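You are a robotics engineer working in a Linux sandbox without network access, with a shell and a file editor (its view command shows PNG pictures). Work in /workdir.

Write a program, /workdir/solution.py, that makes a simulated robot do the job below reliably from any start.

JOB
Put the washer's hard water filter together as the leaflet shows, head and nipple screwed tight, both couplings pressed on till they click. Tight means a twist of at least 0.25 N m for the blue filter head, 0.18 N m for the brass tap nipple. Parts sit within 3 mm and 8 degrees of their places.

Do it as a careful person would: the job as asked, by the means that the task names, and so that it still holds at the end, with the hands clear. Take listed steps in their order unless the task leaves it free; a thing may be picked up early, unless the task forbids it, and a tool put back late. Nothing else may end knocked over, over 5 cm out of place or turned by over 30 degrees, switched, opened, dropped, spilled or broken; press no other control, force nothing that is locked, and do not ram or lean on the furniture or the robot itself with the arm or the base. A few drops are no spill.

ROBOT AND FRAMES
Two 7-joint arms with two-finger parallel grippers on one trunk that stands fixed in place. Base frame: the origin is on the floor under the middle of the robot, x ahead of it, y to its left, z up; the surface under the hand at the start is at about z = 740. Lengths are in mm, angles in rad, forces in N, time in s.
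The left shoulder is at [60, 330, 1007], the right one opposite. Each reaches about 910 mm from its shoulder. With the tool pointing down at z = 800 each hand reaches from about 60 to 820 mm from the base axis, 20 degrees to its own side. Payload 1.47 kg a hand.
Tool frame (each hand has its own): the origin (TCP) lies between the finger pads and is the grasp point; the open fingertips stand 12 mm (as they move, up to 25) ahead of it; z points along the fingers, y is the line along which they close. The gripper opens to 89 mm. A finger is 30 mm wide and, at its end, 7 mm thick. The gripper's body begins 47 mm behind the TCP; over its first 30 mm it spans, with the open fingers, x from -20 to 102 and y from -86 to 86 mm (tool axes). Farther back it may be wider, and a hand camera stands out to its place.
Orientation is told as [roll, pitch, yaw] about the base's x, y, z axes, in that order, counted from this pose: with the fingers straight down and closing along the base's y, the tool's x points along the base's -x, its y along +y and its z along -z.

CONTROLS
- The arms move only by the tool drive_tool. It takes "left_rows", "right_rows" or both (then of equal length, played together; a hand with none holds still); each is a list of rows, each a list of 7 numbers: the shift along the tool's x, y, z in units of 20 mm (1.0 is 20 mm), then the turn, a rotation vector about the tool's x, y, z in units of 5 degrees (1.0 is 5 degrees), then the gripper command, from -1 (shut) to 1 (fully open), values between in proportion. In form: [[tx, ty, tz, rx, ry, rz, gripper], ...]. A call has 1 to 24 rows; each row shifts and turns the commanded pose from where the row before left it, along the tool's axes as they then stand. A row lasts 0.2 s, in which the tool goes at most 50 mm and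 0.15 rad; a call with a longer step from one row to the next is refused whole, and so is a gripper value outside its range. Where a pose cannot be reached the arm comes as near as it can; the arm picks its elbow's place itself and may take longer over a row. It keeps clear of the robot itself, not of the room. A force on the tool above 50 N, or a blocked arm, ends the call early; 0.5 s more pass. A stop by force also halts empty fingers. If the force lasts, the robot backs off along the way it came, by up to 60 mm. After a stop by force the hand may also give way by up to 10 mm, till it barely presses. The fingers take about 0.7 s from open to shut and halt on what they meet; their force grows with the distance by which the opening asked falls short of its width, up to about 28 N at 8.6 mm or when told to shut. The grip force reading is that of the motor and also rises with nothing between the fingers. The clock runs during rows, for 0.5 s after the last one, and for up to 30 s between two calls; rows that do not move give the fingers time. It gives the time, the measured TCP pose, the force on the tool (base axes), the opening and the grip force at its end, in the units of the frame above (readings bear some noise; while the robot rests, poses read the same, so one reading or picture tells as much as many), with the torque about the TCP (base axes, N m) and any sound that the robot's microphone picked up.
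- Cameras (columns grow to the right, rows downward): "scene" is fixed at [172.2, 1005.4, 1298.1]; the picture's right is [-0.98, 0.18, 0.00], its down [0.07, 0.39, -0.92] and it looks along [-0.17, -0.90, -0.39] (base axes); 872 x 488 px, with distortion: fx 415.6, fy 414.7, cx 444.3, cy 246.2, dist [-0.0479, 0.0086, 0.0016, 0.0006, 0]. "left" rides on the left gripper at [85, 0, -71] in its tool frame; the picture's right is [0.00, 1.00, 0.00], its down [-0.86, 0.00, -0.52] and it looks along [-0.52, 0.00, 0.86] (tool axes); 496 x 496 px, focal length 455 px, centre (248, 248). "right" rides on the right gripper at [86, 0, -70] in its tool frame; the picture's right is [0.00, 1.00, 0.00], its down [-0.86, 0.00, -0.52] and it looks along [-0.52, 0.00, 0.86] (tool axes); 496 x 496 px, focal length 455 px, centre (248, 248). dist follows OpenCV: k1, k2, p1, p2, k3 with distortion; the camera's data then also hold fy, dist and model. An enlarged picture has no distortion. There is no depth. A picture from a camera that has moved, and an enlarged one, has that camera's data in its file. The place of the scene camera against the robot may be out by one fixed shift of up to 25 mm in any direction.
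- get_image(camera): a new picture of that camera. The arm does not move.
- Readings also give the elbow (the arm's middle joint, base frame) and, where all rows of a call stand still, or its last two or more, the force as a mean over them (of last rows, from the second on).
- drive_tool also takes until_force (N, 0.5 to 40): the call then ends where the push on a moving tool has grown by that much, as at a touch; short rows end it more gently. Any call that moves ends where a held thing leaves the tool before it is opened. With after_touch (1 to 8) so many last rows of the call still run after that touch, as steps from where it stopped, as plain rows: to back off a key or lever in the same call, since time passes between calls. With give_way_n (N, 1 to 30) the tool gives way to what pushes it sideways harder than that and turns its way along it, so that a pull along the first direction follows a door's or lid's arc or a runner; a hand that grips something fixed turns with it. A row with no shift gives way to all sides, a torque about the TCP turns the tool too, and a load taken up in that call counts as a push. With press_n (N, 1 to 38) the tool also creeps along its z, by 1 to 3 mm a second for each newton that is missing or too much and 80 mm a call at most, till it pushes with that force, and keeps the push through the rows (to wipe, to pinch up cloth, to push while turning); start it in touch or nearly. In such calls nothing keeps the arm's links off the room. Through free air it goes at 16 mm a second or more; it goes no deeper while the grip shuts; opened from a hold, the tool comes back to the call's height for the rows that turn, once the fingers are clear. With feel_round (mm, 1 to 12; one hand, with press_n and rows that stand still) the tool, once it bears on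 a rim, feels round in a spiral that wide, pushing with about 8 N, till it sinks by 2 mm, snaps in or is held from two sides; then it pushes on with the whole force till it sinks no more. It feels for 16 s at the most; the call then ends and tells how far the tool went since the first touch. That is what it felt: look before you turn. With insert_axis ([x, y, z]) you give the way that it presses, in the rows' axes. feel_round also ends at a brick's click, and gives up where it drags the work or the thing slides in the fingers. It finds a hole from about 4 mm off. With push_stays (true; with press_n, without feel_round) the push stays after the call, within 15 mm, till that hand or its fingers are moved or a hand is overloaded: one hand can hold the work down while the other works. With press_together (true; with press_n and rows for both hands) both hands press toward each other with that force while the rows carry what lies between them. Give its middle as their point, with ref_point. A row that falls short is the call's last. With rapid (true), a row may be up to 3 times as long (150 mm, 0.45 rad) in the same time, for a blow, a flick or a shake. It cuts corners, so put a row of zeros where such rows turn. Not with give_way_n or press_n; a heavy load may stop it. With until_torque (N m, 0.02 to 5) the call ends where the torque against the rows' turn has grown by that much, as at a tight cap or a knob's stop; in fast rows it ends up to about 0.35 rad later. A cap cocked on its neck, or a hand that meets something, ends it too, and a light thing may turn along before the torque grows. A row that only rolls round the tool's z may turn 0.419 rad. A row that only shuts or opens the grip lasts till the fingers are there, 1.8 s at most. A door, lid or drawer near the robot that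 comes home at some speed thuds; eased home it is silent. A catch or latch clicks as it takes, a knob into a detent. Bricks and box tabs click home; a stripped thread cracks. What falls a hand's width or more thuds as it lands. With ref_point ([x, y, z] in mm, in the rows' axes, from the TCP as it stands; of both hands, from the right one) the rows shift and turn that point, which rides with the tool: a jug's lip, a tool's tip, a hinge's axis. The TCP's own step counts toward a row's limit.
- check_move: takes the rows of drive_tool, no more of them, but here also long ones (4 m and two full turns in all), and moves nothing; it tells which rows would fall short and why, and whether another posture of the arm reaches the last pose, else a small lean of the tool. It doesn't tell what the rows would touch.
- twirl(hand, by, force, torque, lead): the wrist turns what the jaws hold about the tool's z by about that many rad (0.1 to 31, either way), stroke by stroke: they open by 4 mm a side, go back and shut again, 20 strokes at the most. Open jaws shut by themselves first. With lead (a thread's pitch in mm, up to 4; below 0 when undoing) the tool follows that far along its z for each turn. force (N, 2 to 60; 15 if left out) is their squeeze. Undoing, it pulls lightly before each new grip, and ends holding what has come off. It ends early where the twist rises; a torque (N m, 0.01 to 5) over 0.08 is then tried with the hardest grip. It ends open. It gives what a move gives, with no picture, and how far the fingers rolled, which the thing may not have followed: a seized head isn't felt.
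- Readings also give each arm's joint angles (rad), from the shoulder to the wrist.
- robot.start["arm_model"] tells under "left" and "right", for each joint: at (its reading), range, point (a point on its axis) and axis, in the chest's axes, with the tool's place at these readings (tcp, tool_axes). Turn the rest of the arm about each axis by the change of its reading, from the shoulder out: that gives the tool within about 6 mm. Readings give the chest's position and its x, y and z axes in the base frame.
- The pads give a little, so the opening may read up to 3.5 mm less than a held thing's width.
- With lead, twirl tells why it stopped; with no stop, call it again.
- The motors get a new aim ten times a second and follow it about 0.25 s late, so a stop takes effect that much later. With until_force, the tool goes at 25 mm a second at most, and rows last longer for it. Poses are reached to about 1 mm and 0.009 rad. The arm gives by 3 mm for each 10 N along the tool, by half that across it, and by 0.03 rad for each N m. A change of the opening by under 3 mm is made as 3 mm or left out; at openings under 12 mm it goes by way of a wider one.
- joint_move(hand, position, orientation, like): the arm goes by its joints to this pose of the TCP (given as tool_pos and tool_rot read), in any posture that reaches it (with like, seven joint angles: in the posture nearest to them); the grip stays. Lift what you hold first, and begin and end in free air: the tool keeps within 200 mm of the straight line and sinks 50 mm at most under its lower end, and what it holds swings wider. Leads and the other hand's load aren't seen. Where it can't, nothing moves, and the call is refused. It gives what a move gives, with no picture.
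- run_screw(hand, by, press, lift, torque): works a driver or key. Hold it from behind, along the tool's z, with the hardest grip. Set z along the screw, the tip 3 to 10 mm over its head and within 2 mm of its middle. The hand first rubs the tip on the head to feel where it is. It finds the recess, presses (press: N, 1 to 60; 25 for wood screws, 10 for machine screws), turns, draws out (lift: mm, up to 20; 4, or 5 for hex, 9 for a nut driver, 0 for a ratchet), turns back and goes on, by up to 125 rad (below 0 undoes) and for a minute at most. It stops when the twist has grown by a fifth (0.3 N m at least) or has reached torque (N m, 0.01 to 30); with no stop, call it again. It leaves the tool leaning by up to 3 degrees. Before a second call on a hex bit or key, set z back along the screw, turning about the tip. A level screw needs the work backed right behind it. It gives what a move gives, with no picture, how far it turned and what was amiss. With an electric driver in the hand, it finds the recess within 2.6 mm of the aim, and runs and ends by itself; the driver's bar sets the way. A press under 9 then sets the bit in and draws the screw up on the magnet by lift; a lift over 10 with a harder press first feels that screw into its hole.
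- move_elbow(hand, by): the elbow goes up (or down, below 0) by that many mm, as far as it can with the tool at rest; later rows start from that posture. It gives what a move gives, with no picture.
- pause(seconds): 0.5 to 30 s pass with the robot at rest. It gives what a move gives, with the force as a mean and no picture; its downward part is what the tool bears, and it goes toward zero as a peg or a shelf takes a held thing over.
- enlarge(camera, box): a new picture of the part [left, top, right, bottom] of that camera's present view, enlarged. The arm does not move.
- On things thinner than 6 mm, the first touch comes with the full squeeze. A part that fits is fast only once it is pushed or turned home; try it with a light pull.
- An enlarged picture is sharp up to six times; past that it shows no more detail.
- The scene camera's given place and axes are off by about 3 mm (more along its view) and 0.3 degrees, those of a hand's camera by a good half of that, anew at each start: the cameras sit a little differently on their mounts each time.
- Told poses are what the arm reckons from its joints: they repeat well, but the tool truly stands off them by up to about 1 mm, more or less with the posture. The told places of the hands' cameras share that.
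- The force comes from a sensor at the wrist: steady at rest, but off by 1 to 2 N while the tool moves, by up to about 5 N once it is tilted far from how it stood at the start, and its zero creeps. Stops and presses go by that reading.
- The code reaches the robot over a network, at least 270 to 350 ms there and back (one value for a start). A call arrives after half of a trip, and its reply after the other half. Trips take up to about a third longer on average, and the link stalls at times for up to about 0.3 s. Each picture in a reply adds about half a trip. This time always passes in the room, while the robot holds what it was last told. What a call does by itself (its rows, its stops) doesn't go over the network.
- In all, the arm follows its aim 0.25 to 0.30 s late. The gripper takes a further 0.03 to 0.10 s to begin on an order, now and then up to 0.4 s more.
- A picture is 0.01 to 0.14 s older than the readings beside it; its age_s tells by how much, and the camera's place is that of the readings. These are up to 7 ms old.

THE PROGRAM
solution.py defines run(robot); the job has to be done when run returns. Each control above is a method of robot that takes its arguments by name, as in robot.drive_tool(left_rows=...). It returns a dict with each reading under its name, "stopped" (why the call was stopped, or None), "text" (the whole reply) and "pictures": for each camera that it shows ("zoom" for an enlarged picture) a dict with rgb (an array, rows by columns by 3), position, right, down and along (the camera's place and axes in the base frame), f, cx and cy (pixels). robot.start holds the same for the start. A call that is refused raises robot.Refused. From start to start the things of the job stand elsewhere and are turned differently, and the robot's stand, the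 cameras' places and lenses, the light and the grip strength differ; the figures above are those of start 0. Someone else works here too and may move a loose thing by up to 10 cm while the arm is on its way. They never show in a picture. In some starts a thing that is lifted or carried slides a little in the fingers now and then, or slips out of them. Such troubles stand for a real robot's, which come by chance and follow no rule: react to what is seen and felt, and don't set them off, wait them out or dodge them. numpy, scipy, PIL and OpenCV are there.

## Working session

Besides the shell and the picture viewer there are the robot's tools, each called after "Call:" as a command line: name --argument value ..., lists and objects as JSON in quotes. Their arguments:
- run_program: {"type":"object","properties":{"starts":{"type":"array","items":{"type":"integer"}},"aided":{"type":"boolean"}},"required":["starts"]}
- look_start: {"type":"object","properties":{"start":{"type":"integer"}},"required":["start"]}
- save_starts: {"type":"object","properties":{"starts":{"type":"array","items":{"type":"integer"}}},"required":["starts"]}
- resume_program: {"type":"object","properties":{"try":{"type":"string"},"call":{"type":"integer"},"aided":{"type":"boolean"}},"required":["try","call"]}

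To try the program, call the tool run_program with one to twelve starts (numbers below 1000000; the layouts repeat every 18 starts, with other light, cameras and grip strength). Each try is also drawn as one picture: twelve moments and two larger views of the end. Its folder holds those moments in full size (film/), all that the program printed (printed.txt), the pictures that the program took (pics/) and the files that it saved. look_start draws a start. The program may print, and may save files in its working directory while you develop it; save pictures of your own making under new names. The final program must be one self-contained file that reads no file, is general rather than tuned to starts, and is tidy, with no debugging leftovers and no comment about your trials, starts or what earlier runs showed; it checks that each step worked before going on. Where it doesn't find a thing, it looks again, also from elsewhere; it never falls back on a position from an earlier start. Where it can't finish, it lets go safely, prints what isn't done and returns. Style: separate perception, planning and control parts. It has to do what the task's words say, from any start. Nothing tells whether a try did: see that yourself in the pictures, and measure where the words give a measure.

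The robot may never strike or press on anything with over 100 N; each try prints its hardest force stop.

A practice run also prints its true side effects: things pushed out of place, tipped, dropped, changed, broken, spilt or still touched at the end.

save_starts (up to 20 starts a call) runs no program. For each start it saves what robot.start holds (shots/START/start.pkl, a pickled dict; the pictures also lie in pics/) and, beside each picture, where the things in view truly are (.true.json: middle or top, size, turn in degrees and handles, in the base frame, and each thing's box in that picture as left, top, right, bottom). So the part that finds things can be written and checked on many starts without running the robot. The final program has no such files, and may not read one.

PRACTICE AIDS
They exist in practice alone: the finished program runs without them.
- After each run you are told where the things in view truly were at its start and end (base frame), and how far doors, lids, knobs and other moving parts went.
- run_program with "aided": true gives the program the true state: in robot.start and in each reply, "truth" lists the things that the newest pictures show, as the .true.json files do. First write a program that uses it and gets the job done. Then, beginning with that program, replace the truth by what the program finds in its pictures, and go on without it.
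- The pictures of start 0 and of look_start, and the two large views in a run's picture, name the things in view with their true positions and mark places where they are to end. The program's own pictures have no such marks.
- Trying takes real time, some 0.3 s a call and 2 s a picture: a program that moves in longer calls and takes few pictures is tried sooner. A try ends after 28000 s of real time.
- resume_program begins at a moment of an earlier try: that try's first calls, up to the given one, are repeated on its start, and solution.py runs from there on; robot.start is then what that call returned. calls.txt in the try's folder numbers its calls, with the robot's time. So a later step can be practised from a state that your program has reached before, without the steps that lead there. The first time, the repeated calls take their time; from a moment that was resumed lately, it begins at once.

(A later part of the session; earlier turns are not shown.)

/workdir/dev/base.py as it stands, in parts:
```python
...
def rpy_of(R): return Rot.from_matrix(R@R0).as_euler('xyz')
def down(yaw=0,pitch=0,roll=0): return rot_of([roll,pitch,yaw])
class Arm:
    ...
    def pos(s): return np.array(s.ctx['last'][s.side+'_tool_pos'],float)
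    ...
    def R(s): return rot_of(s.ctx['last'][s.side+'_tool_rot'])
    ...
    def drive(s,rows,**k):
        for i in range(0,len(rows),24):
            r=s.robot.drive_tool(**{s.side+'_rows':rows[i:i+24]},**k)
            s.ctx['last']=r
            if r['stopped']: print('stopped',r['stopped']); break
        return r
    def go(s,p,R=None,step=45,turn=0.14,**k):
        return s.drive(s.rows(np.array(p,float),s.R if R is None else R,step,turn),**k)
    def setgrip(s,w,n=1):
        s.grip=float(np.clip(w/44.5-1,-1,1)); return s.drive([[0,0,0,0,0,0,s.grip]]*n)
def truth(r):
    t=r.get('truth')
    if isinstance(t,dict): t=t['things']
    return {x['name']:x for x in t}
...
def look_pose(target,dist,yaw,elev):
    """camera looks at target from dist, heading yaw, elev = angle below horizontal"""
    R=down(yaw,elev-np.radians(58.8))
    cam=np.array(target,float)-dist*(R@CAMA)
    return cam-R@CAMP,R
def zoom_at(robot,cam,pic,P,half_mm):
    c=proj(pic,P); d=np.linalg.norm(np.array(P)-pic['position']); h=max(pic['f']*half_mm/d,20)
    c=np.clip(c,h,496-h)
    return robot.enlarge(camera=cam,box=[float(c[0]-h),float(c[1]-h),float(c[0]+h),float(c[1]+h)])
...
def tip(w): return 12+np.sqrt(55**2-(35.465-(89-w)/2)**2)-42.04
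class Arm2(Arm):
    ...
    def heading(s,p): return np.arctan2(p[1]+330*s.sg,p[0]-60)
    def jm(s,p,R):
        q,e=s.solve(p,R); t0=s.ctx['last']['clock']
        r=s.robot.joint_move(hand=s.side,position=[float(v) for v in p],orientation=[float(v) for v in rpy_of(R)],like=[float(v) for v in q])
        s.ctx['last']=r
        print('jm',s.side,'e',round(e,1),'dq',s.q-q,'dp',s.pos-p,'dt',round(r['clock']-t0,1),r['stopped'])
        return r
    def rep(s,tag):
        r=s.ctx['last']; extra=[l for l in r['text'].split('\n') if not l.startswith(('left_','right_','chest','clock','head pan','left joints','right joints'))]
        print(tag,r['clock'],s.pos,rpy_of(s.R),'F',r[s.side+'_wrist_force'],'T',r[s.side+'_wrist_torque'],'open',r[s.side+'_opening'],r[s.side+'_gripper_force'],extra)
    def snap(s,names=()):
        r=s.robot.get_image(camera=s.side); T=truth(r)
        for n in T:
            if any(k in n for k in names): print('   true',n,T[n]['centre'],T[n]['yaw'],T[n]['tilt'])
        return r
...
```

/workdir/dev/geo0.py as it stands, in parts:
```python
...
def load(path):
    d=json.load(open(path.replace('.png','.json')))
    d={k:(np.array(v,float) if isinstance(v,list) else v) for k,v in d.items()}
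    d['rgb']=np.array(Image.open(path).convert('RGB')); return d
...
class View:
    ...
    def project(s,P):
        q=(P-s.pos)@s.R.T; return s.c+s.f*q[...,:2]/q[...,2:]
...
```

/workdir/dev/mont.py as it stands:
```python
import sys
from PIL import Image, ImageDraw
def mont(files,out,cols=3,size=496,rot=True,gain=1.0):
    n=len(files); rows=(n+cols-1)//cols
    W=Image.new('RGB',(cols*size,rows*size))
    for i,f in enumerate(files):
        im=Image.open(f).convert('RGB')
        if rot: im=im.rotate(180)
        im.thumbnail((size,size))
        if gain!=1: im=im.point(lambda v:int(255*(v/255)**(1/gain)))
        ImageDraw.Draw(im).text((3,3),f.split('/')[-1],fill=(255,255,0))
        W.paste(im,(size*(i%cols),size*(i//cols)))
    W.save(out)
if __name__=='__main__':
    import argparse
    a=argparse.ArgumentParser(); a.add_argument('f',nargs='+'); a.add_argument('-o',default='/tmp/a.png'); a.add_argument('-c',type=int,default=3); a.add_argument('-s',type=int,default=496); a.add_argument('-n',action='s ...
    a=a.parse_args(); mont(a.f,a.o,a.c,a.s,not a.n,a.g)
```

```bash
cd /workdir; cat runs/008*/printed.txt | cut -c1-600; python3 dev/mont.py $(ls runs/008*/pics/*t.png | tail -10) -c 5 -g 1.3 -s 380
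```

```text
   true black sealing ring [571.0, 31.0, 755.0] -74.0 0
   true wooden ring rest [571.0, 31.0, 746.0] -74.0 0
grip 132.9 [593.5  37.2 780.3] [ 0.   0.  -1.3] F [0.0, 0.2, 0.1] T [-0.02, -0.03, 0.02] open 0.0 22.8 []
   true black sealing ring [574.0, 31.0, 759.0] -72.0 16
   true wooden ring rest [571.0, 31.0, 746.0] -74.0 0
   true black sealing ring [572.0, 31.0, 755.0] -72.0 0
   true wooden ring rest [571.0, 31.0, 746.0] -74.0 0
stopped stopped in row 7 (right hand): the force on the tool changed by as much as was asked; the commanded pose now lies on the row's line, as far along as the tool got
in 140.7 [ 461.6 -171.6  866.2] [-0.   -0.   -0.66] F [-0.3, -0.1, 0.5] T [-0.03, 0.0, 0.01] open 0.0 22.7 ["stopped in row 7 (right hand): the force on the tool changed by as much as was asked; the commanded pose now lies on the row's line, as far along as the tool got"]
   true clear filter bowl [428.0, -190.0, 791.0] 178.0 0
   true black sealing ring [572.0, 31.0, 755.0] -72.0 0
   true wooden ring rest [571.0, 31.0, 746.0] -74.0 0
   true clear filter bowl [428.0, -190.0, 791.0] 178.0 0
   true black sealing ring [572.0, 31.0, 755.0] -72.0 0
   true wooden ring rest [571.0, 31.0, 746.0] -74.0 0
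   true clear filter bowl [428.0, -190.0, 791.0] 178.0 0
   true black sealing ring [572.0, 31.0, 755.0] -72.0 0
   true wooden ring rest [571.0, 31.0, 746.0] -74.0 0
jm right e 0.0 dq [-0.01  0.    0.01 -0.   -0.    0.01  0.  ] dp [-0.3  0.2  0. ] dt 1.8 None
grip 151.8 [403.5 -81.9 767.4] [ 0.   -0.   -0.37] F [-0.3, 0.2, 0.0] T [-0.04, -0.05, 0.01] open 54.8 27.9 []
stopped stopped in row 6 (right hand): the force on the tool changed by as much as was asked; the commanded pose now lies on the row's line, as far along as the tool got
in 157.8 [ 448.2 -190.   867.2] [ 0.   -0.01 -0.66] F [-0.2, 0.2, 0.3] T [-0.06, -0.01, -0.01] open 54.8 27.9 ["stopped in row 6 (right hand): the force on the tool changed by as much as was asked; the commanded pose now lies on the row's line, as far along as the tool got"]
   true clear filter bowl [428.0, -189.0, 791.0] 179.0 0
   true blue filter head [448.0, -190.0, 855.0] -114.0 0
twirl 177.7 [ 447.4 -190.2  866. ] [-0.    0.    2.49] F [-0.2, 0.3, -0.2] T [-0.03, -0.03, 0.01] open 67.2 0.0 ['fingers rolled: 6.283', 'strokes: 3']
[ 0.29 -0.04  0.06  2.41  0.    0.78  0.99]
   true clear filter bowl [466.0, -195.0, 791.0] -15.0 0
   true black sealing ring [572.0, 31.0, 755.0] -72.0 0
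   true blue filter head [447.0, -190.0, 854.0] -113.0 0
   true wooden ring rest [571.0, 31.0, 746.0] -74.0 0
twirl 207.0 [ 447.  -190.   864.9] [-0.    0.01  2.49] F [-0.4, 0.2, -0.1] T [-0.01, -0.06, 0.01] open 68.0 0.0 ['fingers rolled: 6.283', 'strokes: 4']
[ 0.23 -0.05  0.12  2.42  0.    0.76  0.99]
   true clear filter bowl [428.0, -196.0, 791.0] -164.0 0
   true black sealing ring [572.0, 31.0, 755.0] -72.0 0
   true blue filter head [447.0, -190.0, 852.0] -113.0 0
   true wooden ring rest [571.0, 31.0, 746.0] -74.0 0
twirl 236.2 [ 446.3 -190.1  863.7] [-0.    0.01  2.49] F [-0.4, 0.1, -0.1] T [-0.01, -0.04, 0.01] open 68.0 0.1 ['fingers rolled: 6.283', 'strokes: 4']
[ 0.19 -0.05  0.15  2.42 -0.    0.76  1.  ]
   true clear filter bowl [456.0, -173.0, 791.0] 59.0 0
   true black sealing ring [572.0, 31.0, 755.0] -72.0 0
   true blue filter head [446.0, -190.0, 850.0] -113.0 0
   true wooden ring rest [571.0, 31.0, 746.0] -74.0 0
```

View /tmp/a.png

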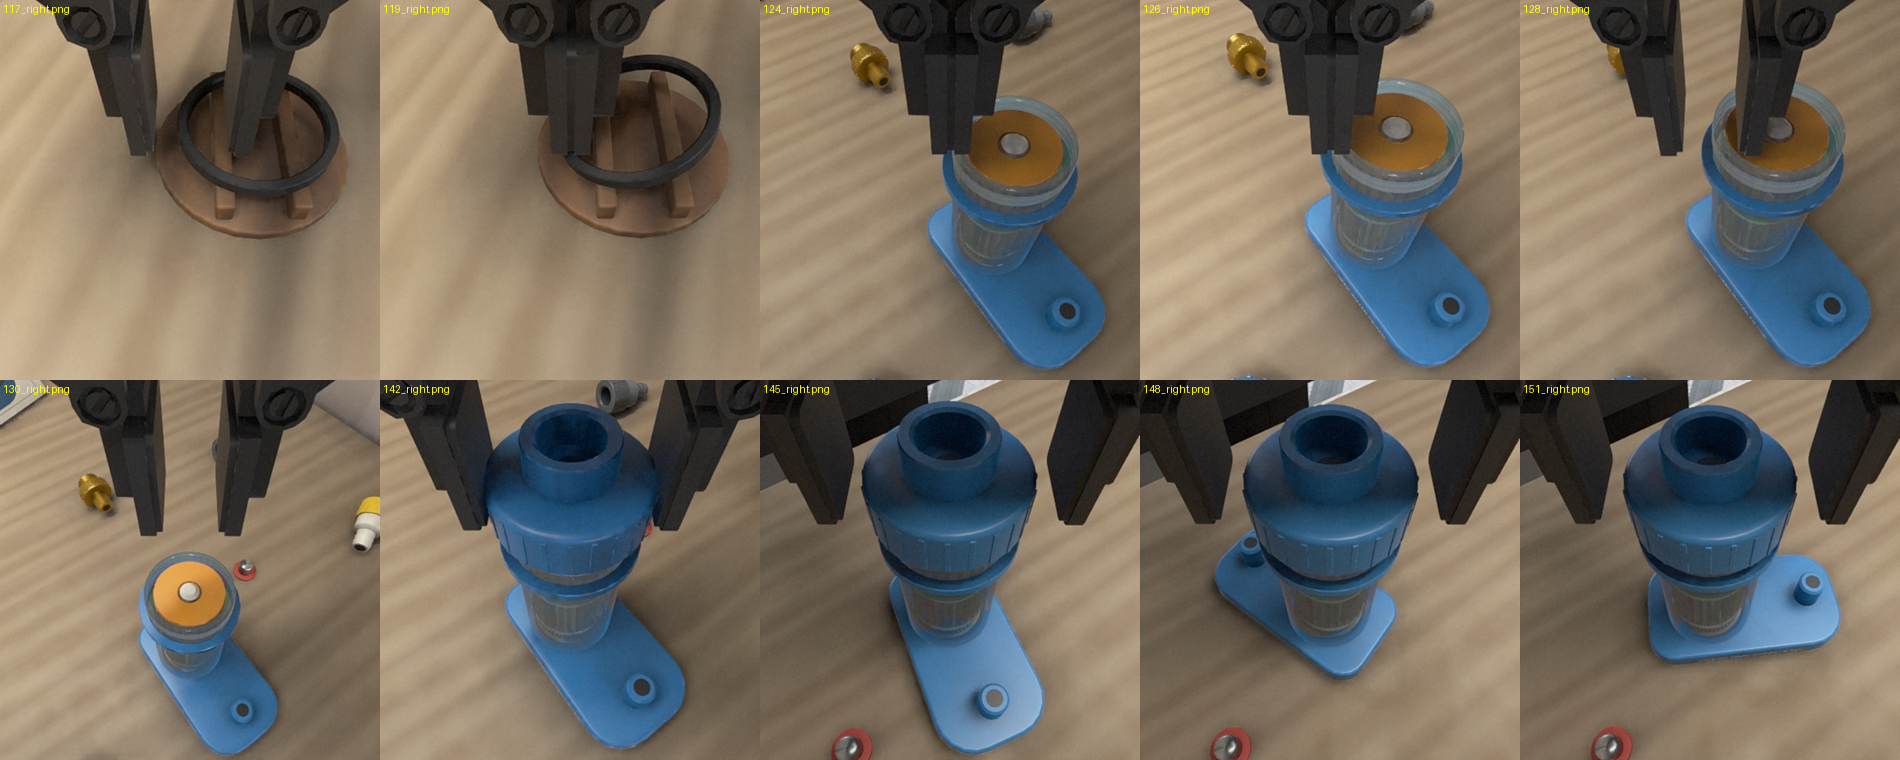

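```bash
cd /workdir; cat dev/base.py > solution.py; cat >> solution.py <<'EOF'
def run(robot):
    ctx={'last':robot.start}
    L=Arm2(robot,'left',ctx);A=Arm2(robot,'right',ctx)
    ax=np.array([447.6,-190.4,740])
    c=np.array([571,31,740.]); R=down(np.radians(-74))
    for w in (52,46):
        A.setgrip(62); z=7+tip(52)
        A.go(c+[0,0,z+20],R);A.go(c+[0,0,z],R); A.setgrip(w); A.rep('grip')
        A.go(c+[0,0,z+10],R); A.snap(['sealing']); ctx['last']=robot.pause(seconds=4); A.rep('held');A.snap(['sealing'])
        A.go(c+[0,0,z],R); A.setgrip(62)
    A.go(c+[0,0,z+20],R); c=np.array(truth(A.snap(['sealing']))['black sealing ring']['centre']);c[2]=740
    off=23*R[:,1]
    A.setgrip(18); z=13+tip(18)
    A.go(c+off+[0,0,z+10],R);A.go(c+off+[0,0,z-3],R,step=2,until_force=2); A.rep('touch'); A.go(A.pos+[0,0,.3]); A.setgrip(13); A.rep('grip');A.setgrip(5); A.rep('grip'); A.snap(['sealing'])
    A.go(A.pos+[0,0,10]); A.snap(['sealing']);ctx['last']=robot.pause(seconds=4); A.rep('held');A.snap(['sealing'])
    A.setgrip(0);A.rep('held');A.snap(['sealing'])
EOF
```

```text
(no output)
```

Call:
resume_program --try "007_start3" --call 89 --aided true

```text
start 3: the program ran to its end; ended at 175 s after 35 calls; force stops 0; side effects: filter ring is still touched; picture: runs/009_start3/film.png
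truly, at the start (base frame, mm): clear filter bowl middle [427.0, -190.0, 791.0], turned 178.0 degrees; steel strainer middle [597.0, -159.0, 746.0], turned -6.0 degrees; white pleated cartridge middle [421.0, 139.0, 758.0], turned 92.0 degrees; green divider middle [458.0, 62.0, 746.0], turned -132.0 degrees; orange descaler cartridge middle [541.0, 236.0, 753.0], turned -10.0 degrees; black sealing ring middle [571.0, 31.0, 755.0], turned -74.0 degrees; red screen washer middle [475.0, -271.0, 747.0], turned -19.0 degrees; blue filter head middle [404.0, -81.0, 755.0], turned -97.0 degrees; brass tap nipple middle [616.0, -211.0, 754.0], turned 177.0 degrees; yellow hose coupling middle [438.0, -383.0, 752.0], turned 170.0 degrees; grey hose coupling middle [586.0, -359.0, 752.0], turned -152.0 degrees; wooden ring rest middle [571.0, 31.0, 746.0], turned -74.0 degrees; leaflet middle [825.0, -19.0, 873.0], turned -70.0 degrees
truly, at the end (base frame, mm): clear filter bowl middle [428.0, -190.0, 791.0], turned 178.0 degrees; steel strainer middle [448.0, -191.0, 758.0], turned 1.0 degrees; white pleated cartridge middle [448.0, -191.0, 782.0], turned 61.0 degrees; green divider middle [448.0, -191.0, 806.0], turned -157.0 degrees; orange descaler cartridge middle [448.0, -191.0, 825.0], turned -52.0 degrees; black sealing ring middle [593.0, 41.0, 765.0], turned -75.0 degrees; red screen washer middle [475.0, -271.0, 747.0], turned -19.0 degrees; blue filter head middle [404.0, -81.0, 755.0], turned -97.0 degrees; brass tap nipple middle [616.0, -211.0, 754.0], turned 177.0 degrees; yellow hose coupling middle [438.0, -383.0, 752.0], turned 170.0 degrees; wooden ring rest middle [572.0, 32.0, 746.0], turned -74.0 degrees; leaflet middle [825.0, -19.0, 873.0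], turned -70.0 degrees; white guide roller middle [590.0, 420.0, 748.0], turned -90.0 degrees; white guide roller middle [590.0, 470.0, 748.0], turned -90.0 degrees; white guide roller middle [590.0, 520.0, 748.0], turned -90.0 degrees; black spacer middle [645.0, 465.0, 749.0], turned -90.0 degrees
grip 132.7 [570.2  30.3 768.1] [-0.  -0.  -1.3] F [-0.2, 0.1, 0.3] T [-0.03, 0.0, 0.01] open 52.4 0.4 []
   true black sealing ring [571.0, 31.0, 765.0] -73.0 0
held 139.0 [570.7  31.  779.6] [ 0.    0.   -1.29] F [-0.3, 0.2, -0.3] T [-0.03, -0.05, 0.01] open 52.0 0.3 []
   true black sealing ring [571.0, 31.0, 763.0] -73.0 0
grip 146.2 [571.7  31.  769.6] [-0.01  0.   -1.29] F [-0.2, 0.2, 0.1] T [0.0, -0.03, 0.0] open 46.4 0.7 []
   true black sealing ring [570.0, 31.0, 759.0] -75.0 0
held 152.4 [570.8  31.  781.1] [ 0.    0.   -1.29] F [-0.5, -0.1, 2.4] T [-0.02, 0.01, -0.01] open 46.4 0.6 []
   true black sealing ring [571.0, 32.0, 755.0] -75.0 0
   true black sealing ring [571.0, 32.0, 755.0] -75.0 0
stopped stopped in row 5 (right hand): the force on the tool changed by as much as was asked; the commanded pose now lies on the row's line, as far along as the tool got
touch 162.6 [593.   38.2 778.3] [-0.01 -0.   -1.29] F [-0.1, 0.3, 0.4] T [0.03, -0.02, -0.01] open 25.2 16.7 ["stopped in row 5 (right hand): the force on the tool changed by as much as was asked; the commanded pose now lies on the row's line, as far along as the tool got"]
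grip 165.2 [593.1  38.1 778.3] [-0.01 -0.   -1.29] F [-0.2, 0.2, 0.0] T [0.0, -0.02, 0.0] open 25.2 27.2 []
grip 166.3 [593.1  38.1 778.3] [-0.01 -0.   -1.29] F [-0.2, 0.0, -0.1] T [0.0, -0.03, 0.0] open 25.2 27.6 []
   true black sealing ring [593.0, 40.0, 755.0] -75.0 0
   true black sealing ring [592.0, 41.0, 765.0] -75.0 0
held 172.9 [592.9  38.6 788. ] [-0.01 -0.   -1.29] F [-0.2, 0.1, -0.3] T [0.0, -0.03, 0.0] open 25.2 27.1 []
   true black sealing ring [593.0, 41.0, 765.0] -75.0 0
held 174.4 [592.9  38.6 788.1] [-0.01 -0.   -1.29] F [-0.2, 0.1, -0.3] T [-0.01, -0.02, -0.01] open 25.2 27.5 []
   true black sealing ring [593.0, 41.0, 765.0] -75.0 0
```

```bash
cd /workdir; cat runs/009*/printed.txt | cut -c1-150; python3 dev/mont.py $(ls runs/009*/pics/*t.png | tail -9) -c 5 -g 1.3 -s 380
```

```text
grip 132.7 [570.2  30.3 768.1] [-0.  -0.  -1.3] F [-0.2, 0.1, 0.3] T [-0.03, 0.0, 0.01] open 52.4 0.4 []
   true black sealing ring [571.0, 31.0, 765.0] -73.0 0
held 139.0 [570.7  31.  779.6] [ 0.    0.   -1.29] F [-0.3, 0.2, -0.3] T [-0.03, -0.05, 0.01] open 52.0 0.3 []
   true black sealing ring [571.0, 31.0, 763.0] -73.0 0
grip 146.2 [571.7  31.  769.6] [-0.01  0.   -1.29] F [-0.2, 0.2, 0.1] T [0.0, -0.03, 0.0] open 46.4 0.7 []
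   true black sealing ring [570.0, 31.0, 759.0] -75.0 0
held 152.4 [570.8  31.  781.1] [ 0.    0.   -1.29] F [-0.5, -0.1, 2.4] T [-0.02, 0.01, -0.01] open 46.4 0.6 []
   true black sealing ring [571.0, 32.0, 755.0] -75.0 0
   true black sealing ring [571.0, 32.0, 755.0] -75.0 0
stopped stopped in row 5 (right hand): the force on the tool changed by as much as was asked; the commanded pose now lies on the row's line, as far al
touch 162.6 [593.   38.2 778.3] [-0.01 -0.   -1.29] F [-0.1, 0.3, 0.4] T [0.03, -0.02, -0.01] open 25.2 16.7 ["stopped in row 5 (right hand): the forc
grip 165.2 [593.1  38.1 778.3] [-0.01 -0.   -1.29] F [-0.2, 0.2, 0.0] T [0.0, -0.02, 0.0] open 25.2 27.2 []
grip 166.3 [593.1  38.1 778.3] [-0.01 -0.   -1.29] F [-0.2, 0.0, -0.1] T [0.0, -0.03, 0.0] open 25.2 27.6 []
   true black sealing ring [593.0, 40.0, 755.0] -75.0 0
   true black sealing ring [592.0, 41.0, 765.0] -75.0 0
held 172.9 [592.9  38.6 788. ] [-0.01 -0.   -1.29] F [-0.2, 0.1, -0.3] T [0.0, -0.03, 0.0] open 25.2 27.1 []
   true black sealing ring [593.0, 41.0, 765.0] -75.0 0
held 174.4 [592.9  38.6 788.1] [-0.01 -0.   -1.29] F [-0.2, 0.1, -0.3] T [-0.01, -0.02, -0.01] open 25.2 27.5 []
   true black sealing ring [593.0, 41.0, 765.0] -75.0 0
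```

View /tmp/a.png

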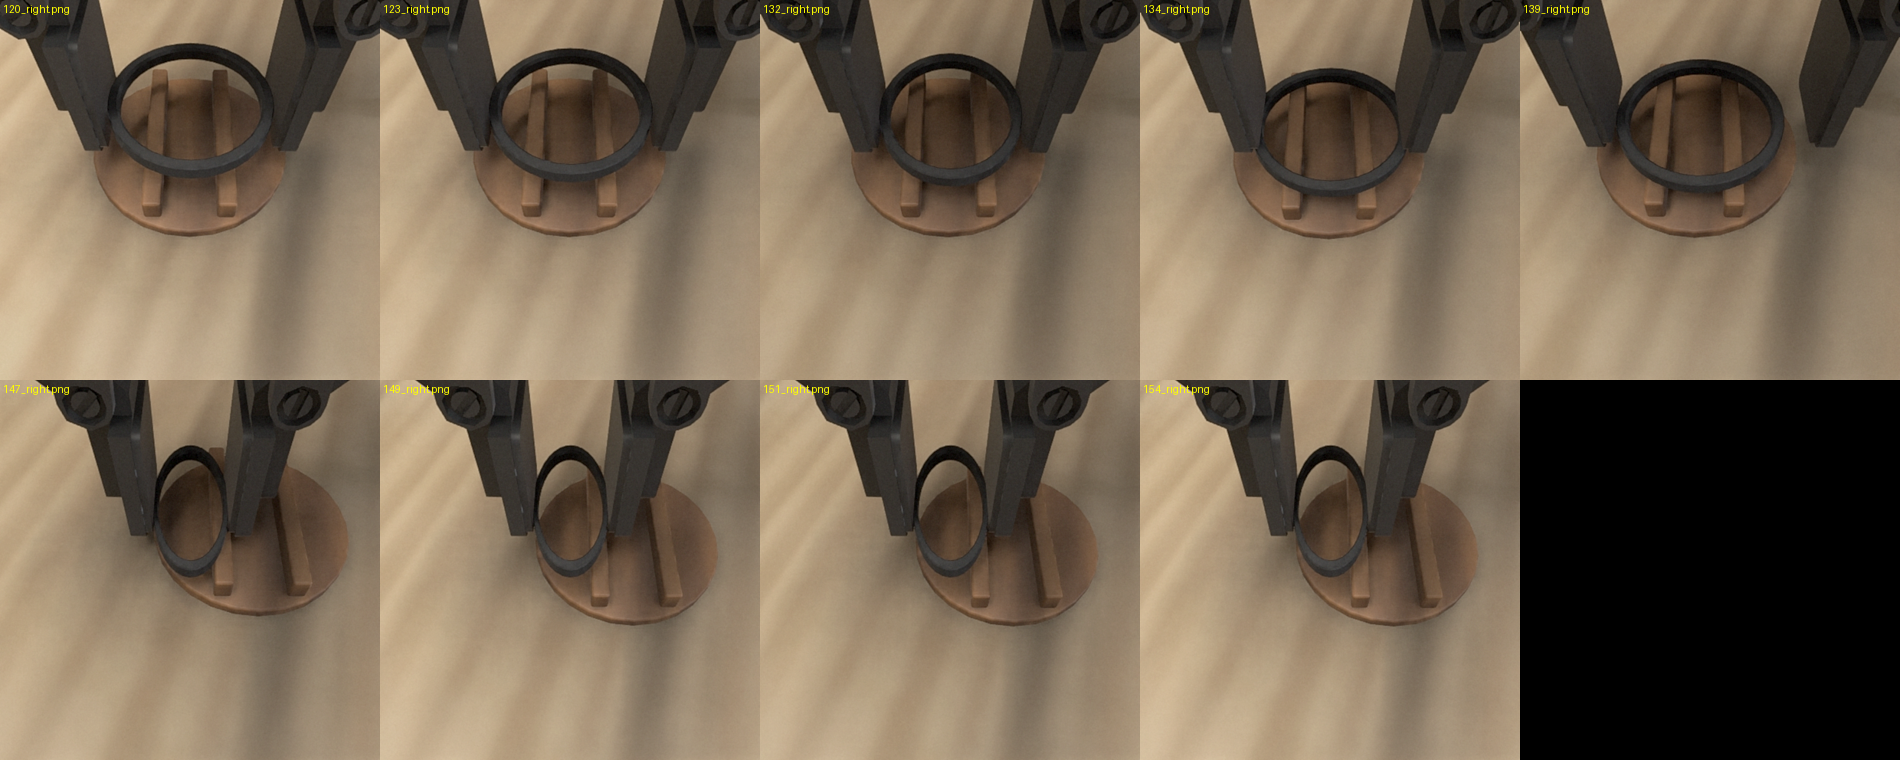

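```bash
cd /workdir; tail -22 runs/009_start3/calls.txt; for f in $(ls runs/009*/pics/*t.json | tail -9); do echo $f $(cut -c1-45 $f); done; ls runs/009_start3/film
```

```text
103 146.2 s drive_tool
104 147.2 s drive_tool
105 147.5 s get_image
106 152.4 s pause
107 152.7 s get_image
108 153.9 s drive_tool
109 156.0 s drive_tool
110 157.0 s drive_tool
111 157.3 s get_image
112 159.5 s drive_tool
113 160.7 s drive_tool
114 162.6 s drive_tool
115 163.6 s drive_tool
116 165.2 s drive_tool
117 166.3 s drive_tool
118 166.6 s get_image
119 167.7 s drive_tool
120 168.0 s get_image
121 172.9 s pause
122 173.2 s get_image
123 174.4 s drive_tool
124 174.7 s get_image
runs/009_start3/pics/120_right.json {"position": [546.4, 112.7, 850.1], "right":
runs/009_start3/pics/123_right.json {"position": [546.5, 112.7, 849.9], "right":
runs/009_start3/pics/132_right.json {"position": [546.5, 112.2, 849.4], "right":
runs/009_start3/pics/134_right.json {"position": [547.4, 113.0, 851.5], "right":
runs/009_start3/pics/139_right.json {"position": [545.0, 111.5, 845.6], "right":
runs/009_start3/pics/147_right.json {"position": [569.7, 120.3, 848.3], "right":
runs/009_start3/pics/149_right.json {"position": [569.5, 121.1, 858.1], "right":
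runs/009_start3/pics/151_right.json {"position": [569.5, 121.0, 858.1], "right":
runs/009_start3/pics/154_right.json {"position": [569.5, 121.0, 858.2], "right":
00_125s.png
01_131s.png
02_131s.png
03_139s.png
04_147s.png
05_147s.png
06_156s.png
07_156s.png
08_165s.png
09_174s.png
10_174s.png
11_175s.png
```

```bash
cd /workdir; cat dev/base.py > solution.py; cat >> solution.py <<'EOF'
def run(robot):
    ctx={'last':robot.start}
    L=Arm2(robot,'left',ctx);A=Arm2(robot,'right',ctx)
    ax=np.array([447.7,-190.6,740])
    c=np.array([571,31,740.]); R=down(np.radians(-74))
    off=23*R[:,1]
    A.setgrip(18); z=13+tip(18)
    A.go(c+off+[0,0,z+10],R);A.go(c+off+[0,0,z-3],R,step=2,until_force=2); A.rep('touch'); A.go(A.pos+[0,0,.3]); A.setgrip(12.5); A.rep('grip');A.snap(['sealing']);A.setgrip(5); A.rep('grip'); A.snap(['sealing'])
    A.go(A.pos+[0,0,10]); A.snap(['sealing']);ctx['last']=robot.pause(seconds=3); A.rep('held');A.snap(['sealing'])
    A.go(A.pos+[0,0,100]); R=down(A.heading(ax)-1.0); off=23*R[:,1]
    A.go(ax+off+[0,0,z+110],R);A.go(ax+off+[0,0,z-13+107],R); A.snap(['sealing'])
    A.go(ax+off+[0,0,z-13+95],R,step=2,until_force=2); A.rep('in'); A.snap(['sealing','bowl'])
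    A.setgrip(16);A.snap(['sealing','bowl']);A.go([ax[0],ax[1],930],R);A.snap(['sealing','bowl'])
EOF
```

```text
(no output)
```

Call:
resume_program --try "007_start3" --call 89 --aided true

```text
start 3: the program ran to its end; ended at 155 s after 22 calls; force stops 0; side effects: none; picture: runs/010_start3/film.png
truly, at the start (base frame, mm): clear filter bowl middle [427.0, -190.0, 791.0], turned 178.0 degrees; steel strainer middle [597.0, -159.0, 746.0], turned -6.0 degrees; white pleated cartridge middle [421.0, 139.0, 758.0], turned 92.0 degrees; green divider middle [458.0, 62.0, 746.0], turned -132.0 degrees; orange descaler cartridge middle [541.0, 236.0, 753.0], turned -10.0 degrees; black sealing ring middle [571.0, 31.0, 755.0], turned -74.0 degrees; red screen washer middle [475.0, -271.0, 747.0], turned -19.0 degrees; blue filter head middle [404.0, -81.0, 755.0], turned -97.0 degrees; brass tap nipple middle [616.0, -211.0, 754.0], turned 177.0 degrees; yellow hose coupling middle [438.0, -383.0, 752.0], turned 170.0 degrees; grey hose coupling middle [586.0, -359.0, 752.0], turned -152.0 degrees; wooden ring rest middle [571.0, 31.0, 746.0], turned -74.0 degrees; leaflet middle [825.0, -19.0, 873.0], turned -70.0 degrees
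truly, at the end (base frame, mm): clear filter bowl middle [428.0, -190.0, 791.0], turned 178.0 degrees; steel strainer middle [448.0, -191.0, 758.0], turned 1.0 degrees; white pleated cartridge middle [448.0, -191.0, 782.0], turned 61.0 degrees; orange descaler cartridge middle [448.0, -191.0, 825.0], turned -52.0 degrees; black sealing ring middle [448.0, -190.0, 828.0], turned -32.0 degrees; red screen washer middle [475.0, -271.0, 747.0], turned -19.0 degrees; blue filter head middle [404.0, -81.0, 755.0], turned -97.0 degrees; brass tap nipple middle [616.0, -211.0, 754.0], turned 177.0 degrees; yellow hose coupling middle [438.0, -383.0, 752.0], turned 170.0 degrees; grey hose coupling middle [586.0, -359.0, 752.0], turned -152.0 degrees; wooden ring rest middle [573.0, 32.0, 746.0], turned -74.0 degrees; white guide roller middle [590.0, 420.0, 748.0], turned -90.0 degrees; white guide roller middle [590.0, 470.0, 748.0], turned -90.0 degrees; white guide roller middle [590.0, 520.0, 748.0], turned -90.0 degrees; black spacer middle [645.0, 465.0, 749.0], turned -90.0 degrees; wing nut middle [702.0, 435.0, 750.0], turned -75.0 degrees
stopped stopped in row 7 (right hand): the force on the tool changed by as much as was asked; the commanded pose now lies on the row's line, as far along as the tool got
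touch 133.4 [593.4  37.2 777.9] [ 0.    0.   -1.29] F [0.1, 0.2, 0.2] T [0.01, -0.01, -0.01] open 18.0 0.1 ["stopped in row 7 (right hand): the force on the tool changed by as much as was asked; the commanded pose now lies on the row's line, as far along as the tool got"]
grip 136.5 [593.5  37.4 777.8] [ 0.    0.   -1.29] F [-0.3, 0.3, 1.7] T [-0.03, 0.0, 0.0] open 12.0 0.1 []
   true black sealing ring [572.0, 32.0, 755.0] -74.0 0
grip 138.1 [593.2  37.2 777.8] [-0.   0.  -1.3] F [-0.6, 0.2, 1.9] T [-0.04, -0.04, 0.0] open 8.8 19.7 []
   true black sealing ring [571.0, 31.0, 756.0] -73.0 1
   true black sealing ring [571.0, 31.0, 765.0] -73.0 1
held 143.9 [592.9  36.9 787.5] [-0.   0.  -1.3] F [-0.2, 0.1, -0.3] T [-0.02, -0.03, 0.02] open 8.8 19.8 []
   true black sealing ring [571.0, 31.0, 765.0] -73.0 1
   true black sealing ring [449.0, -190.0, 850.0] -36.0 1
stopped stopped in row 5 (right hand): the force on the tool changed by as much as was asked; the commanded pose now lies on the row's line, as far along as the tool got
in 151.4 [ 462.4 -172.5  866.8] [-0.   -0.   -0.66] F [-0.4, 0.2, 0.3] T [-0.03, -0.04, 0.01] open 8.8 19.7 ["stopped in row 5 (right hand): the force on the tool changed by as much as was asked; the commanded pose now lies on the row's line, as far along as the tool got"]
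   true clear filter bowl [428.0, -190.0, 791.0] 178.0 0
   true black sealing ring [449.0, -191.0, 845.0] -36.0 1
   true clear filter bowl [428.0, -190.0, 791.0] 178.0 0
   true black sealing ring [448.0, -190.0, 828.0] -32.0 0
   true clear filter bowl [428.0, -190.0, 791.0] 178.0 0
   true black sealing ring [448.0, -190.0, 828.0] -32.0 0
```

```bash
cd /workdir; cat runs/010*/printed.txt | cut -c1-150; python3 dev/mont.py $(ls runs/010*/pics/*t.png | tail -8) -c 4 -g 1.3 -s 400
```

```text
stopped stopped in row 7 (right hand): the force on the tool changed by as much as was asked; the commanded pose now lies on the row's line, as far al
touch 133.4 [593.4  37.2 777.9] [ 0.    0.   -1.29] F [0.1, 0.2, 0.2] T [0.01, -0.01, -0.01] open 18.0 0.1 ["stopped in row 7 (right hand): the force 
grip 136.5 [593.5  37.4 777.8] [ 0.    0.   -1.29] F [-0.3, 0.3, 1.7] T [-0.03, 0.0, 0.0] open 12.0 0.1 []
   true black sealing ring [572.0, 32.0, 755.0] -74.0 0
grip 138.1 [593.2  37.2 777.8] [-0.   0.  -1.3] F [-0.6, 0.2, 1.9] T [-0.04, -0.04, 0.0] open 8.8 19.7 []
   true black sealing ring [571.0, 31.0, 756.0] -73.0 1
   true black sealing ring [571.0, 31.0, 765.0] -73.0 1
held 143.9 [592.9  36.9 787.5] [-0.   0.  -1.3] F [-0.2, 0.1, -0.3] T [-0.02, -0.03, 0.02] open 8.8 19.8 []
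   true black sealing ring [571.0, 31.0, 765.0] -73.0 1
   true black sealing ring [449.0, -190.0, 850.0] -36.0 1
stopped stopped in row 5 (right hand): the force on the tool changed by as much as was asked; the commanded pose now lies on the row's line, as far al
in 151.4 [ 462.4 -172.5  866.8] [-0.   -0.   -0.66] F [-0.4, 0.2, 0.3] T [-0.03, -0.04, 0.01] open 8.8 19.7 ["stopped in row 5 (right hand): the force
   true clear filter bowl [428.0, -190.0, 791.0] 178.0 0
   true black sealing ring [449.0, -191.0, 845.0] -36.0 1
   true clear filter bowl [428.0, -190.0, 791.0] 178.0 0
   true black sealing ring [448.0, -190.0, 828.0] -32.0 0
   true clear filter bowl [428.0, -190.0, 791.0] 178.0 0
   true black sealing ring [448.0, -190.0, 828.0] -32.0 0
```

View /tmp/a.png

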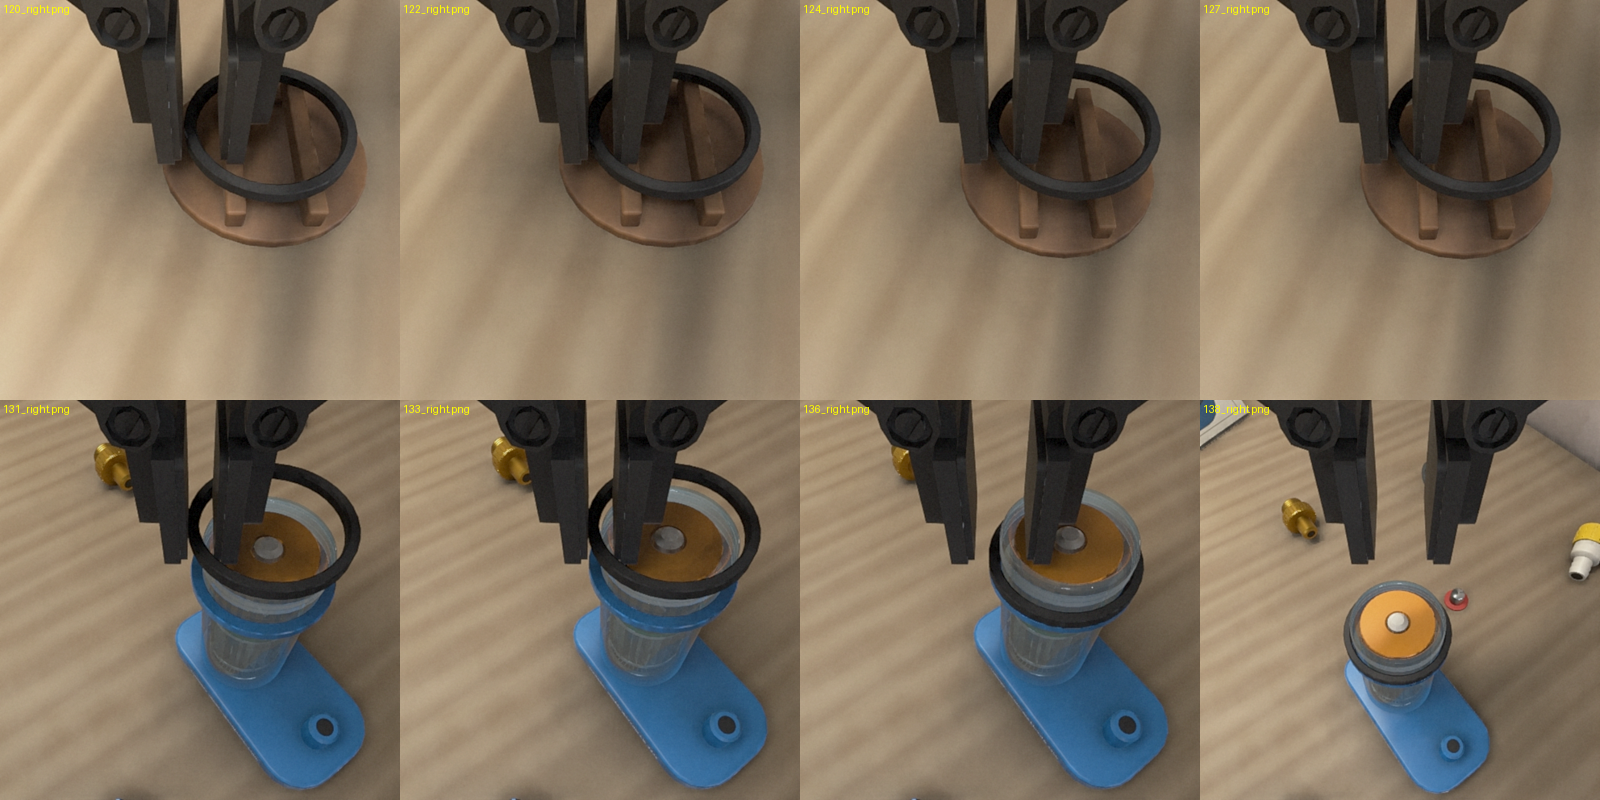

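```bash
cd /workdir; tail -2 runs/010_start3/calls.txt; cat dev/base.py > solution.py; cat >> solution.py <<'EOF'
def run(robot):
    ctx={'last':robot.start}
    L=Arm2(robot,'left',ctx);A=Arm2(robot,'right',ctx)
    ctx['last']=robot.pause(seconds=.5)
    ax=np.array([447.7,-190.6,740])
    c=[404,-81]; R=down(A.heading(c)-1.0); z=740+6+tip(55)
    A.jm([c[0],c[1],930],R); A.setgrip(70); A.go([c[0],c[1],z+30],R);A.go([c[0],c[1],z],R); A.setgrip(0); A.rep('grip')
    A.go(A.pos+[0,0,125]); R=down(A.heading(ax)-.6)
    A.go([ax[0],ax[1],z+125],R);A.go([ax[0],ax[1],z+106],R)
    A.go([ax[0],ax[1],z+90],R,step=2,until_force=6); A.rep('in'); A.snap(['head','bowl'])
    for i,pr in enumerate([8,15,15,25,25]):
        y0=rpy_of(A.R)[2]
        A.drive([[0,0,0,0,0,0,-1]]*3+[[0,0,0,0,0,4,-1]]*14,press_n=pr,until_torque=0.34); A.rep('stroke'); A.snap(['head','bowl'])
        if ctx['last']['stopped']: break
        A.setgrip(64); A.drive([[0,0,0,0,0,-4,A.grip]]*14); A.go([ax[0],ax[1],A.pos[2]],R); A.setgrip(0)
EOF
```

```text
110 154.7 s drive_tool
111 155.0 s get_image
```

Call:
resume_program --try "010_start3" --call 111 --aided true

```text
start 3: the program ran to its end; ended at 217 s after 31 calls; force stops 0; side effects: filter bowl is still touched; filter head is still touched; picture: runs/011_start3/film.png
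truly, at the start (base frame, mm): clear filter bowl middle [427.0, -190.0, 791.0], turned 178.0 degrees; steel strainer middle [597.0, -159.0, 746.0], turned -6.0 degrees; white pleated cartridge middle [421.0, 139.0, 758.0], turned 92.0 degrees; green divider middle [458.0, 62.0, 746.0], turned -132.0 degrees; orange descaler cartridge middle [541.0, 236.0, 753.0], turned -10.0 degrees; black sealing ring middle [571.0, 31.0, 755.0], turned -74.0 degrees; red screen washer middle [475.0, -271.0, 747.0], turned -19.0 degrees; blue filter head middle [404.0, -81.0, 755.0], turned -97.0 degrees; brass tap nipple middle [616.0, -211.0, 754.0], turned 177.0 degrees; yellow hose coupling middle [438.0, -383.0, 752.0], turned 170.0 degrees; grey hose coupling middle [586.0, -359.0, 752.0], turned -152.0 degrees; wooden ring rest middle [571.0, 31.0, 746.0], turned -74.0 degrees; leaflet middle [825.0, -19.0, 873.0], turned -70.0 degrees
truly, at the end (base frame, mm): clear filter bowl middle [452.0, -209.0, 791.0], turned -64.0 degrees; steel strainer middle [444.0, -191.0, 758.0], turned 118.0 degrees; white pleated cartridge middle [444.0, -191.0, 782.0], turned 178.0 degrees; green divider middle [444.0, -191.0, 806.0], turned -41.0 degrees; black sealing ring middle [443.0, -191.0, 829.0], turned -69.0 degrees; red screen washer middle [475.0, -271.0, 747.0], turned -19.0 degrees; blue filter head middle [443.0, -191.0, 850.0], turned 26.0 degrees; yellow hose coupling middle [438.0, -383.0, 752.0], turned 170.0 degrees; grey hose coupling middle [586.0, -359.0, 752.0], turned -152.0 degrees; wooden ring rest middle [573.0, 32.0, 746.0], turned -74.0 degrees; white guide roller middle [590.0, 420.0, 748.0], turned -90.0 degrees; white guide roller middle [590.0, 470.0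, 748.0], turned -90.0 degrees; white guide roller middle [590.0, 520.0, 748.0], turned -90.0 degrees; black spacer middle [645.0, 465.0, 749.0], turned -90.0 degrees; leaflet middle [825.0, -19.0, 873.0], turned -70.0 degrees; wing nut middle [702.0, 435.0, 750.0], turned -75.0 degrees
jm right e 0.0 dq [-0.03  0.    0.02 -0.    0.01  0.   -0.01] dp [ 0.8 -0.9 -0.4] dt 2.3 None
grip 165.2 [404.  -80.8 767.9] [ 0.   -0.01 -0.38] F [-0.2, 0.1, 0.0] T [-0.01, -0.02, -0.01] open 54.8 27.6 []
stopped stopped in row 7 (right hand): the force on the tool changed by as much as was asked; the commanded pose now lies on the row's line, as far along as the tool got
in 171.3 [ 447.6 -190.6  868. ] [ 0.    0.   -0.26] F [-0.6, 0.1, -0.3] T [0.02, -0.1, 0.02] open 54.8 28.3 ["stopped in row 7 (right hand): the force on the tool changed by as much as was asked; the commanded pose now lies on the row's line, as far along as the tool got"]
   true clear filter bowl [428.0, -190.0, 791.0] 178.0 0
   true blue filter head [448.0, -191.0, 856.0] -91.0 0
stroke 176.0 [ 449.4 -189.9  865.1] [0.   0.   1.15] F [0.0, 0.9, 6.4] T [-0.05, 0.09, 0.05] open 54.8 28.5 []
   true clear filter bowl [430.0, -188.0, 791.0] 175.0 0
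   true blue filter head [450.0, -190.0, 853.0] -10.0 0
stroke 189.0 [ 450.2 -190.6  857.8] [-0.   -0.    1.15] F [-3.5, -2.3, 15.4] T [-0.12, 0.07, 0.06] open 54.8 28.4 []
   true clear filter bowl [431.0, -187.0, 791.0] 173.0 0
   true blue filter head [451.0, -190.0, 851.0] 70.0 0
stroke 202.6 [ 451.8 -191.1  847.3] [-0.    0.    1.15] F [-0.4, -2.7, 15.3] T [-0.19, 0.2, 0.29] open 54.5 27.5 []
   true clear filter bowl [462.0, -171.0, 791.0] 64.0 0
   true blue filter head [453.0, -189.0, 849.0] 150.0 0
stopped stopped in row 13 (right hand): the torque grew by the amount asked; the commanded pose is now the measured one
stroke 216.0 [ 453.2 -189.3  836.2] [-0.    0.01 -3.02] F [-0.5, -0.5, 0.5] T [0.02, -0.03, 0.0] open 54.5 27.5 ['stopped in row 13 (right hand): the torque grew by the amount asked; the commanded pose is now the measured one']
   true clear filter bowl [452.0, -209.0, 791.0] -64.0 0
   true blue filter head [443.0, -191.0, 849.0] 26.0 0
```

```bash
cd /workdir; cat dev/base.py > solution.py; cat >> solution.py <<'EOF'
def run(robot):
    ctx={'last':robot.start}
    L=Arm2(robot,'left',ctx);A=Arm2(robot,'right',ctx)
    p,R=look_pose([480,-250,990],450,-1.35,np.radians(8)); print(p)
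    L.jm(p,R)
    for yaw,w in ((-1.35-np.pi/2,89),(-1.35,89),(-1.35,62),(-1.35,20)):
        A.jm([480,-250,920],down(yaw)); A.setgrip(w); print(A.pos,rpy_of(A.R))
        pic=robot.get_image(camera='left')['pictures']['left']
        zoom_at(robot,'left',pic,[480,-250,1010],135)
EOF
```

```text
(no output)
```

Call:
run_program --starts '[3]' --aided true

```text
start 3: the program ran to its end; ended at 23 s after 17 calls; force stops 0; side effects: none; picture: runs/012_start3/film.png
truly, at the start (base frame, mm): clear filter bowl middle [427.0, -190.0, 791.0], turned 178.0 degrees; steel strainer middle [597.0, -159.0, 746.0], turned -6.0 degrees; white pleated cartridge middle [421.0, 139.0, 758.0], turned 92.0 degrees; green divider middle [458.0, 62.0, 746.0], turned -132.0 degrees; orange descaler cartridge middle [541.0, 236.0, 753.0], turned -10.0 degrees; black sealing ring middle [571.0, 31.0, 755.0], turned -74.0 degrees; red screen washer middle [475.0, -271.0, 747.0], turned -19.0 degrees; blue filter head middle [404.0, -81.0, 755.0], turned -97.0 degrees; brass tap nipple middle [616.0, -211.0, 754.0], turned 177.0 degrees; yellow hose coupling middle [438.0, -383.0, 752.0], turned 170.0 degrees; grey hose coupling middle [586.0, -359.0, 752.0], turned -152.0 degrees; wooden ring rest middle [571.0, 31.0, 746.0], turned -74.0 degrees; leaflet middle [825.0, -19.0, 873.0], turned -70.0 degrees
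truly, at the end (base frame, mm): clear filter bowl middle [427.0, -190.0, 791.0], turned 178.0 degrees; steel strainer middle [597.0, -159.0, 746.0], turned -6.0 degrees; white pleated cartridge middle [421.0, 139.0, 758.0], turned 92.0 degrees; green divider middle [458.0, 62.0, 746.0], turned -132.0 degrees; orange descaler cartridge middle [541.0, 236.0, 753.0], turned -10.0 degrees; black sealing ring middle [571.0, 31.0, 755.0], turned -74.0 degrees; red screen washer middle [475.0, -271.0, 747.0], turned -19.0 degrees; blue filter head middle [404.0, -81.0, 755.0], turned -97.0 degrees; brass tap nipple middle [616.0, -211.0, 754.0], turned 177.0 degrees; yellow hose coupling middle [438.0, -383.0, 752.0], turned 170.0 degrees; grey hose coupling middle [586.0, -359.0, 752.0], turned -152.0 degrees; wooden ring rest middle [571.0, 31.0, 746.0], turned -74.0 degrees; leaflet middle [825.0, -19.0, 873.0], turned -70.0 degrees
[ 406.25   78.57 1073.53]
jm left e 0.0 dq [-0.01  0.    0.01 -0.    0.    0.01 -0.  ] dp [0.05 0.23 0.27] dt 5.7 None
jm right e 0.0 dq [-0.09  0.    0.09 -0.    0.01  0.   -0.  ] dp [ 0.   0.5 -0.1] dt 4.2 None
[ 479.9 -249.7  920. ] [ 0.   -0.   -2.92]
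jm right e 0.0 dq [-0.02 -0.    0.03  0.    0.   -0.    0.  ] dp [-0.2  0.4 -0.1] dt 3.8 None
[ 479.9 -249.6  919.9] [ 0.   -0.   -1.35]
jm right e 0.0 dq [-0.02 -0.    0.03  0.    0.   -0.    0.  ] dp [-0.1  0.4 -0.1] dt 1.9 None
[ 479.9 -249.6  919.9] [ 0.   -0.   -1.35]
jm right e 0.0 dq [-0.02 -0.    0.03  0.    0.   -0.    0.  ] dp [-0.1  0.4 -0.1] dt 1.9 None
[ 479.9 -249.6  919.9] [ 0.   -0.   -1.35]
```

```bash
cd /workdir/dev; python3 - <<'EOF'
from geo0 import *
from base import down
import glob
fs=sorted(glob.glob('../runs/012_start3/pics/*zoom.png'))
out=[]
for k,f in enumerate(fs):
    v=View(load(f)); R=down(-2.92 if k==0 else -1.35); o=np.array([479.9,-249.6,920])
    a=np.arange(-130,130,1/3.5); b=np.arange(-220,40,1/3.5)
    P=o+a[None,:,None]*R[:,0 if k==0 else 1]+b[:,None,None]*R[:,2]
    uv=v.project(P).astype(np.float32)
    im=cv2.remap(v.rgb,uv[...,0],uv[...,1],cv2.INTER_CUBIC); im=(255*(im/255)**.6).astype(np.uint8)
    for t in range(-120,130,20):
        x=int((t+130)*3.5); cv2.line(im,(x,0),(x,909),(0,255,0) if t else (255,0,0),1); cv2.putText(im,str(t),(x,12),0,.4,(255,255,0))
    for t in range(-220,40,20):
        y=int((t+220)*3.5); cv2.line(im,(0,y),(909,y),(0,255,0) if t else (255,0,0),1); cv2.putText(im,str(t),(0,y),0,.4,(255,255,0))
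    out.append(im)
Image.fromarray(np.vstack([np.hstack(out[:2]),np.hstack(out[2:])])).save('/tmp/a.png')
EOF
```

```text
(no output)
```

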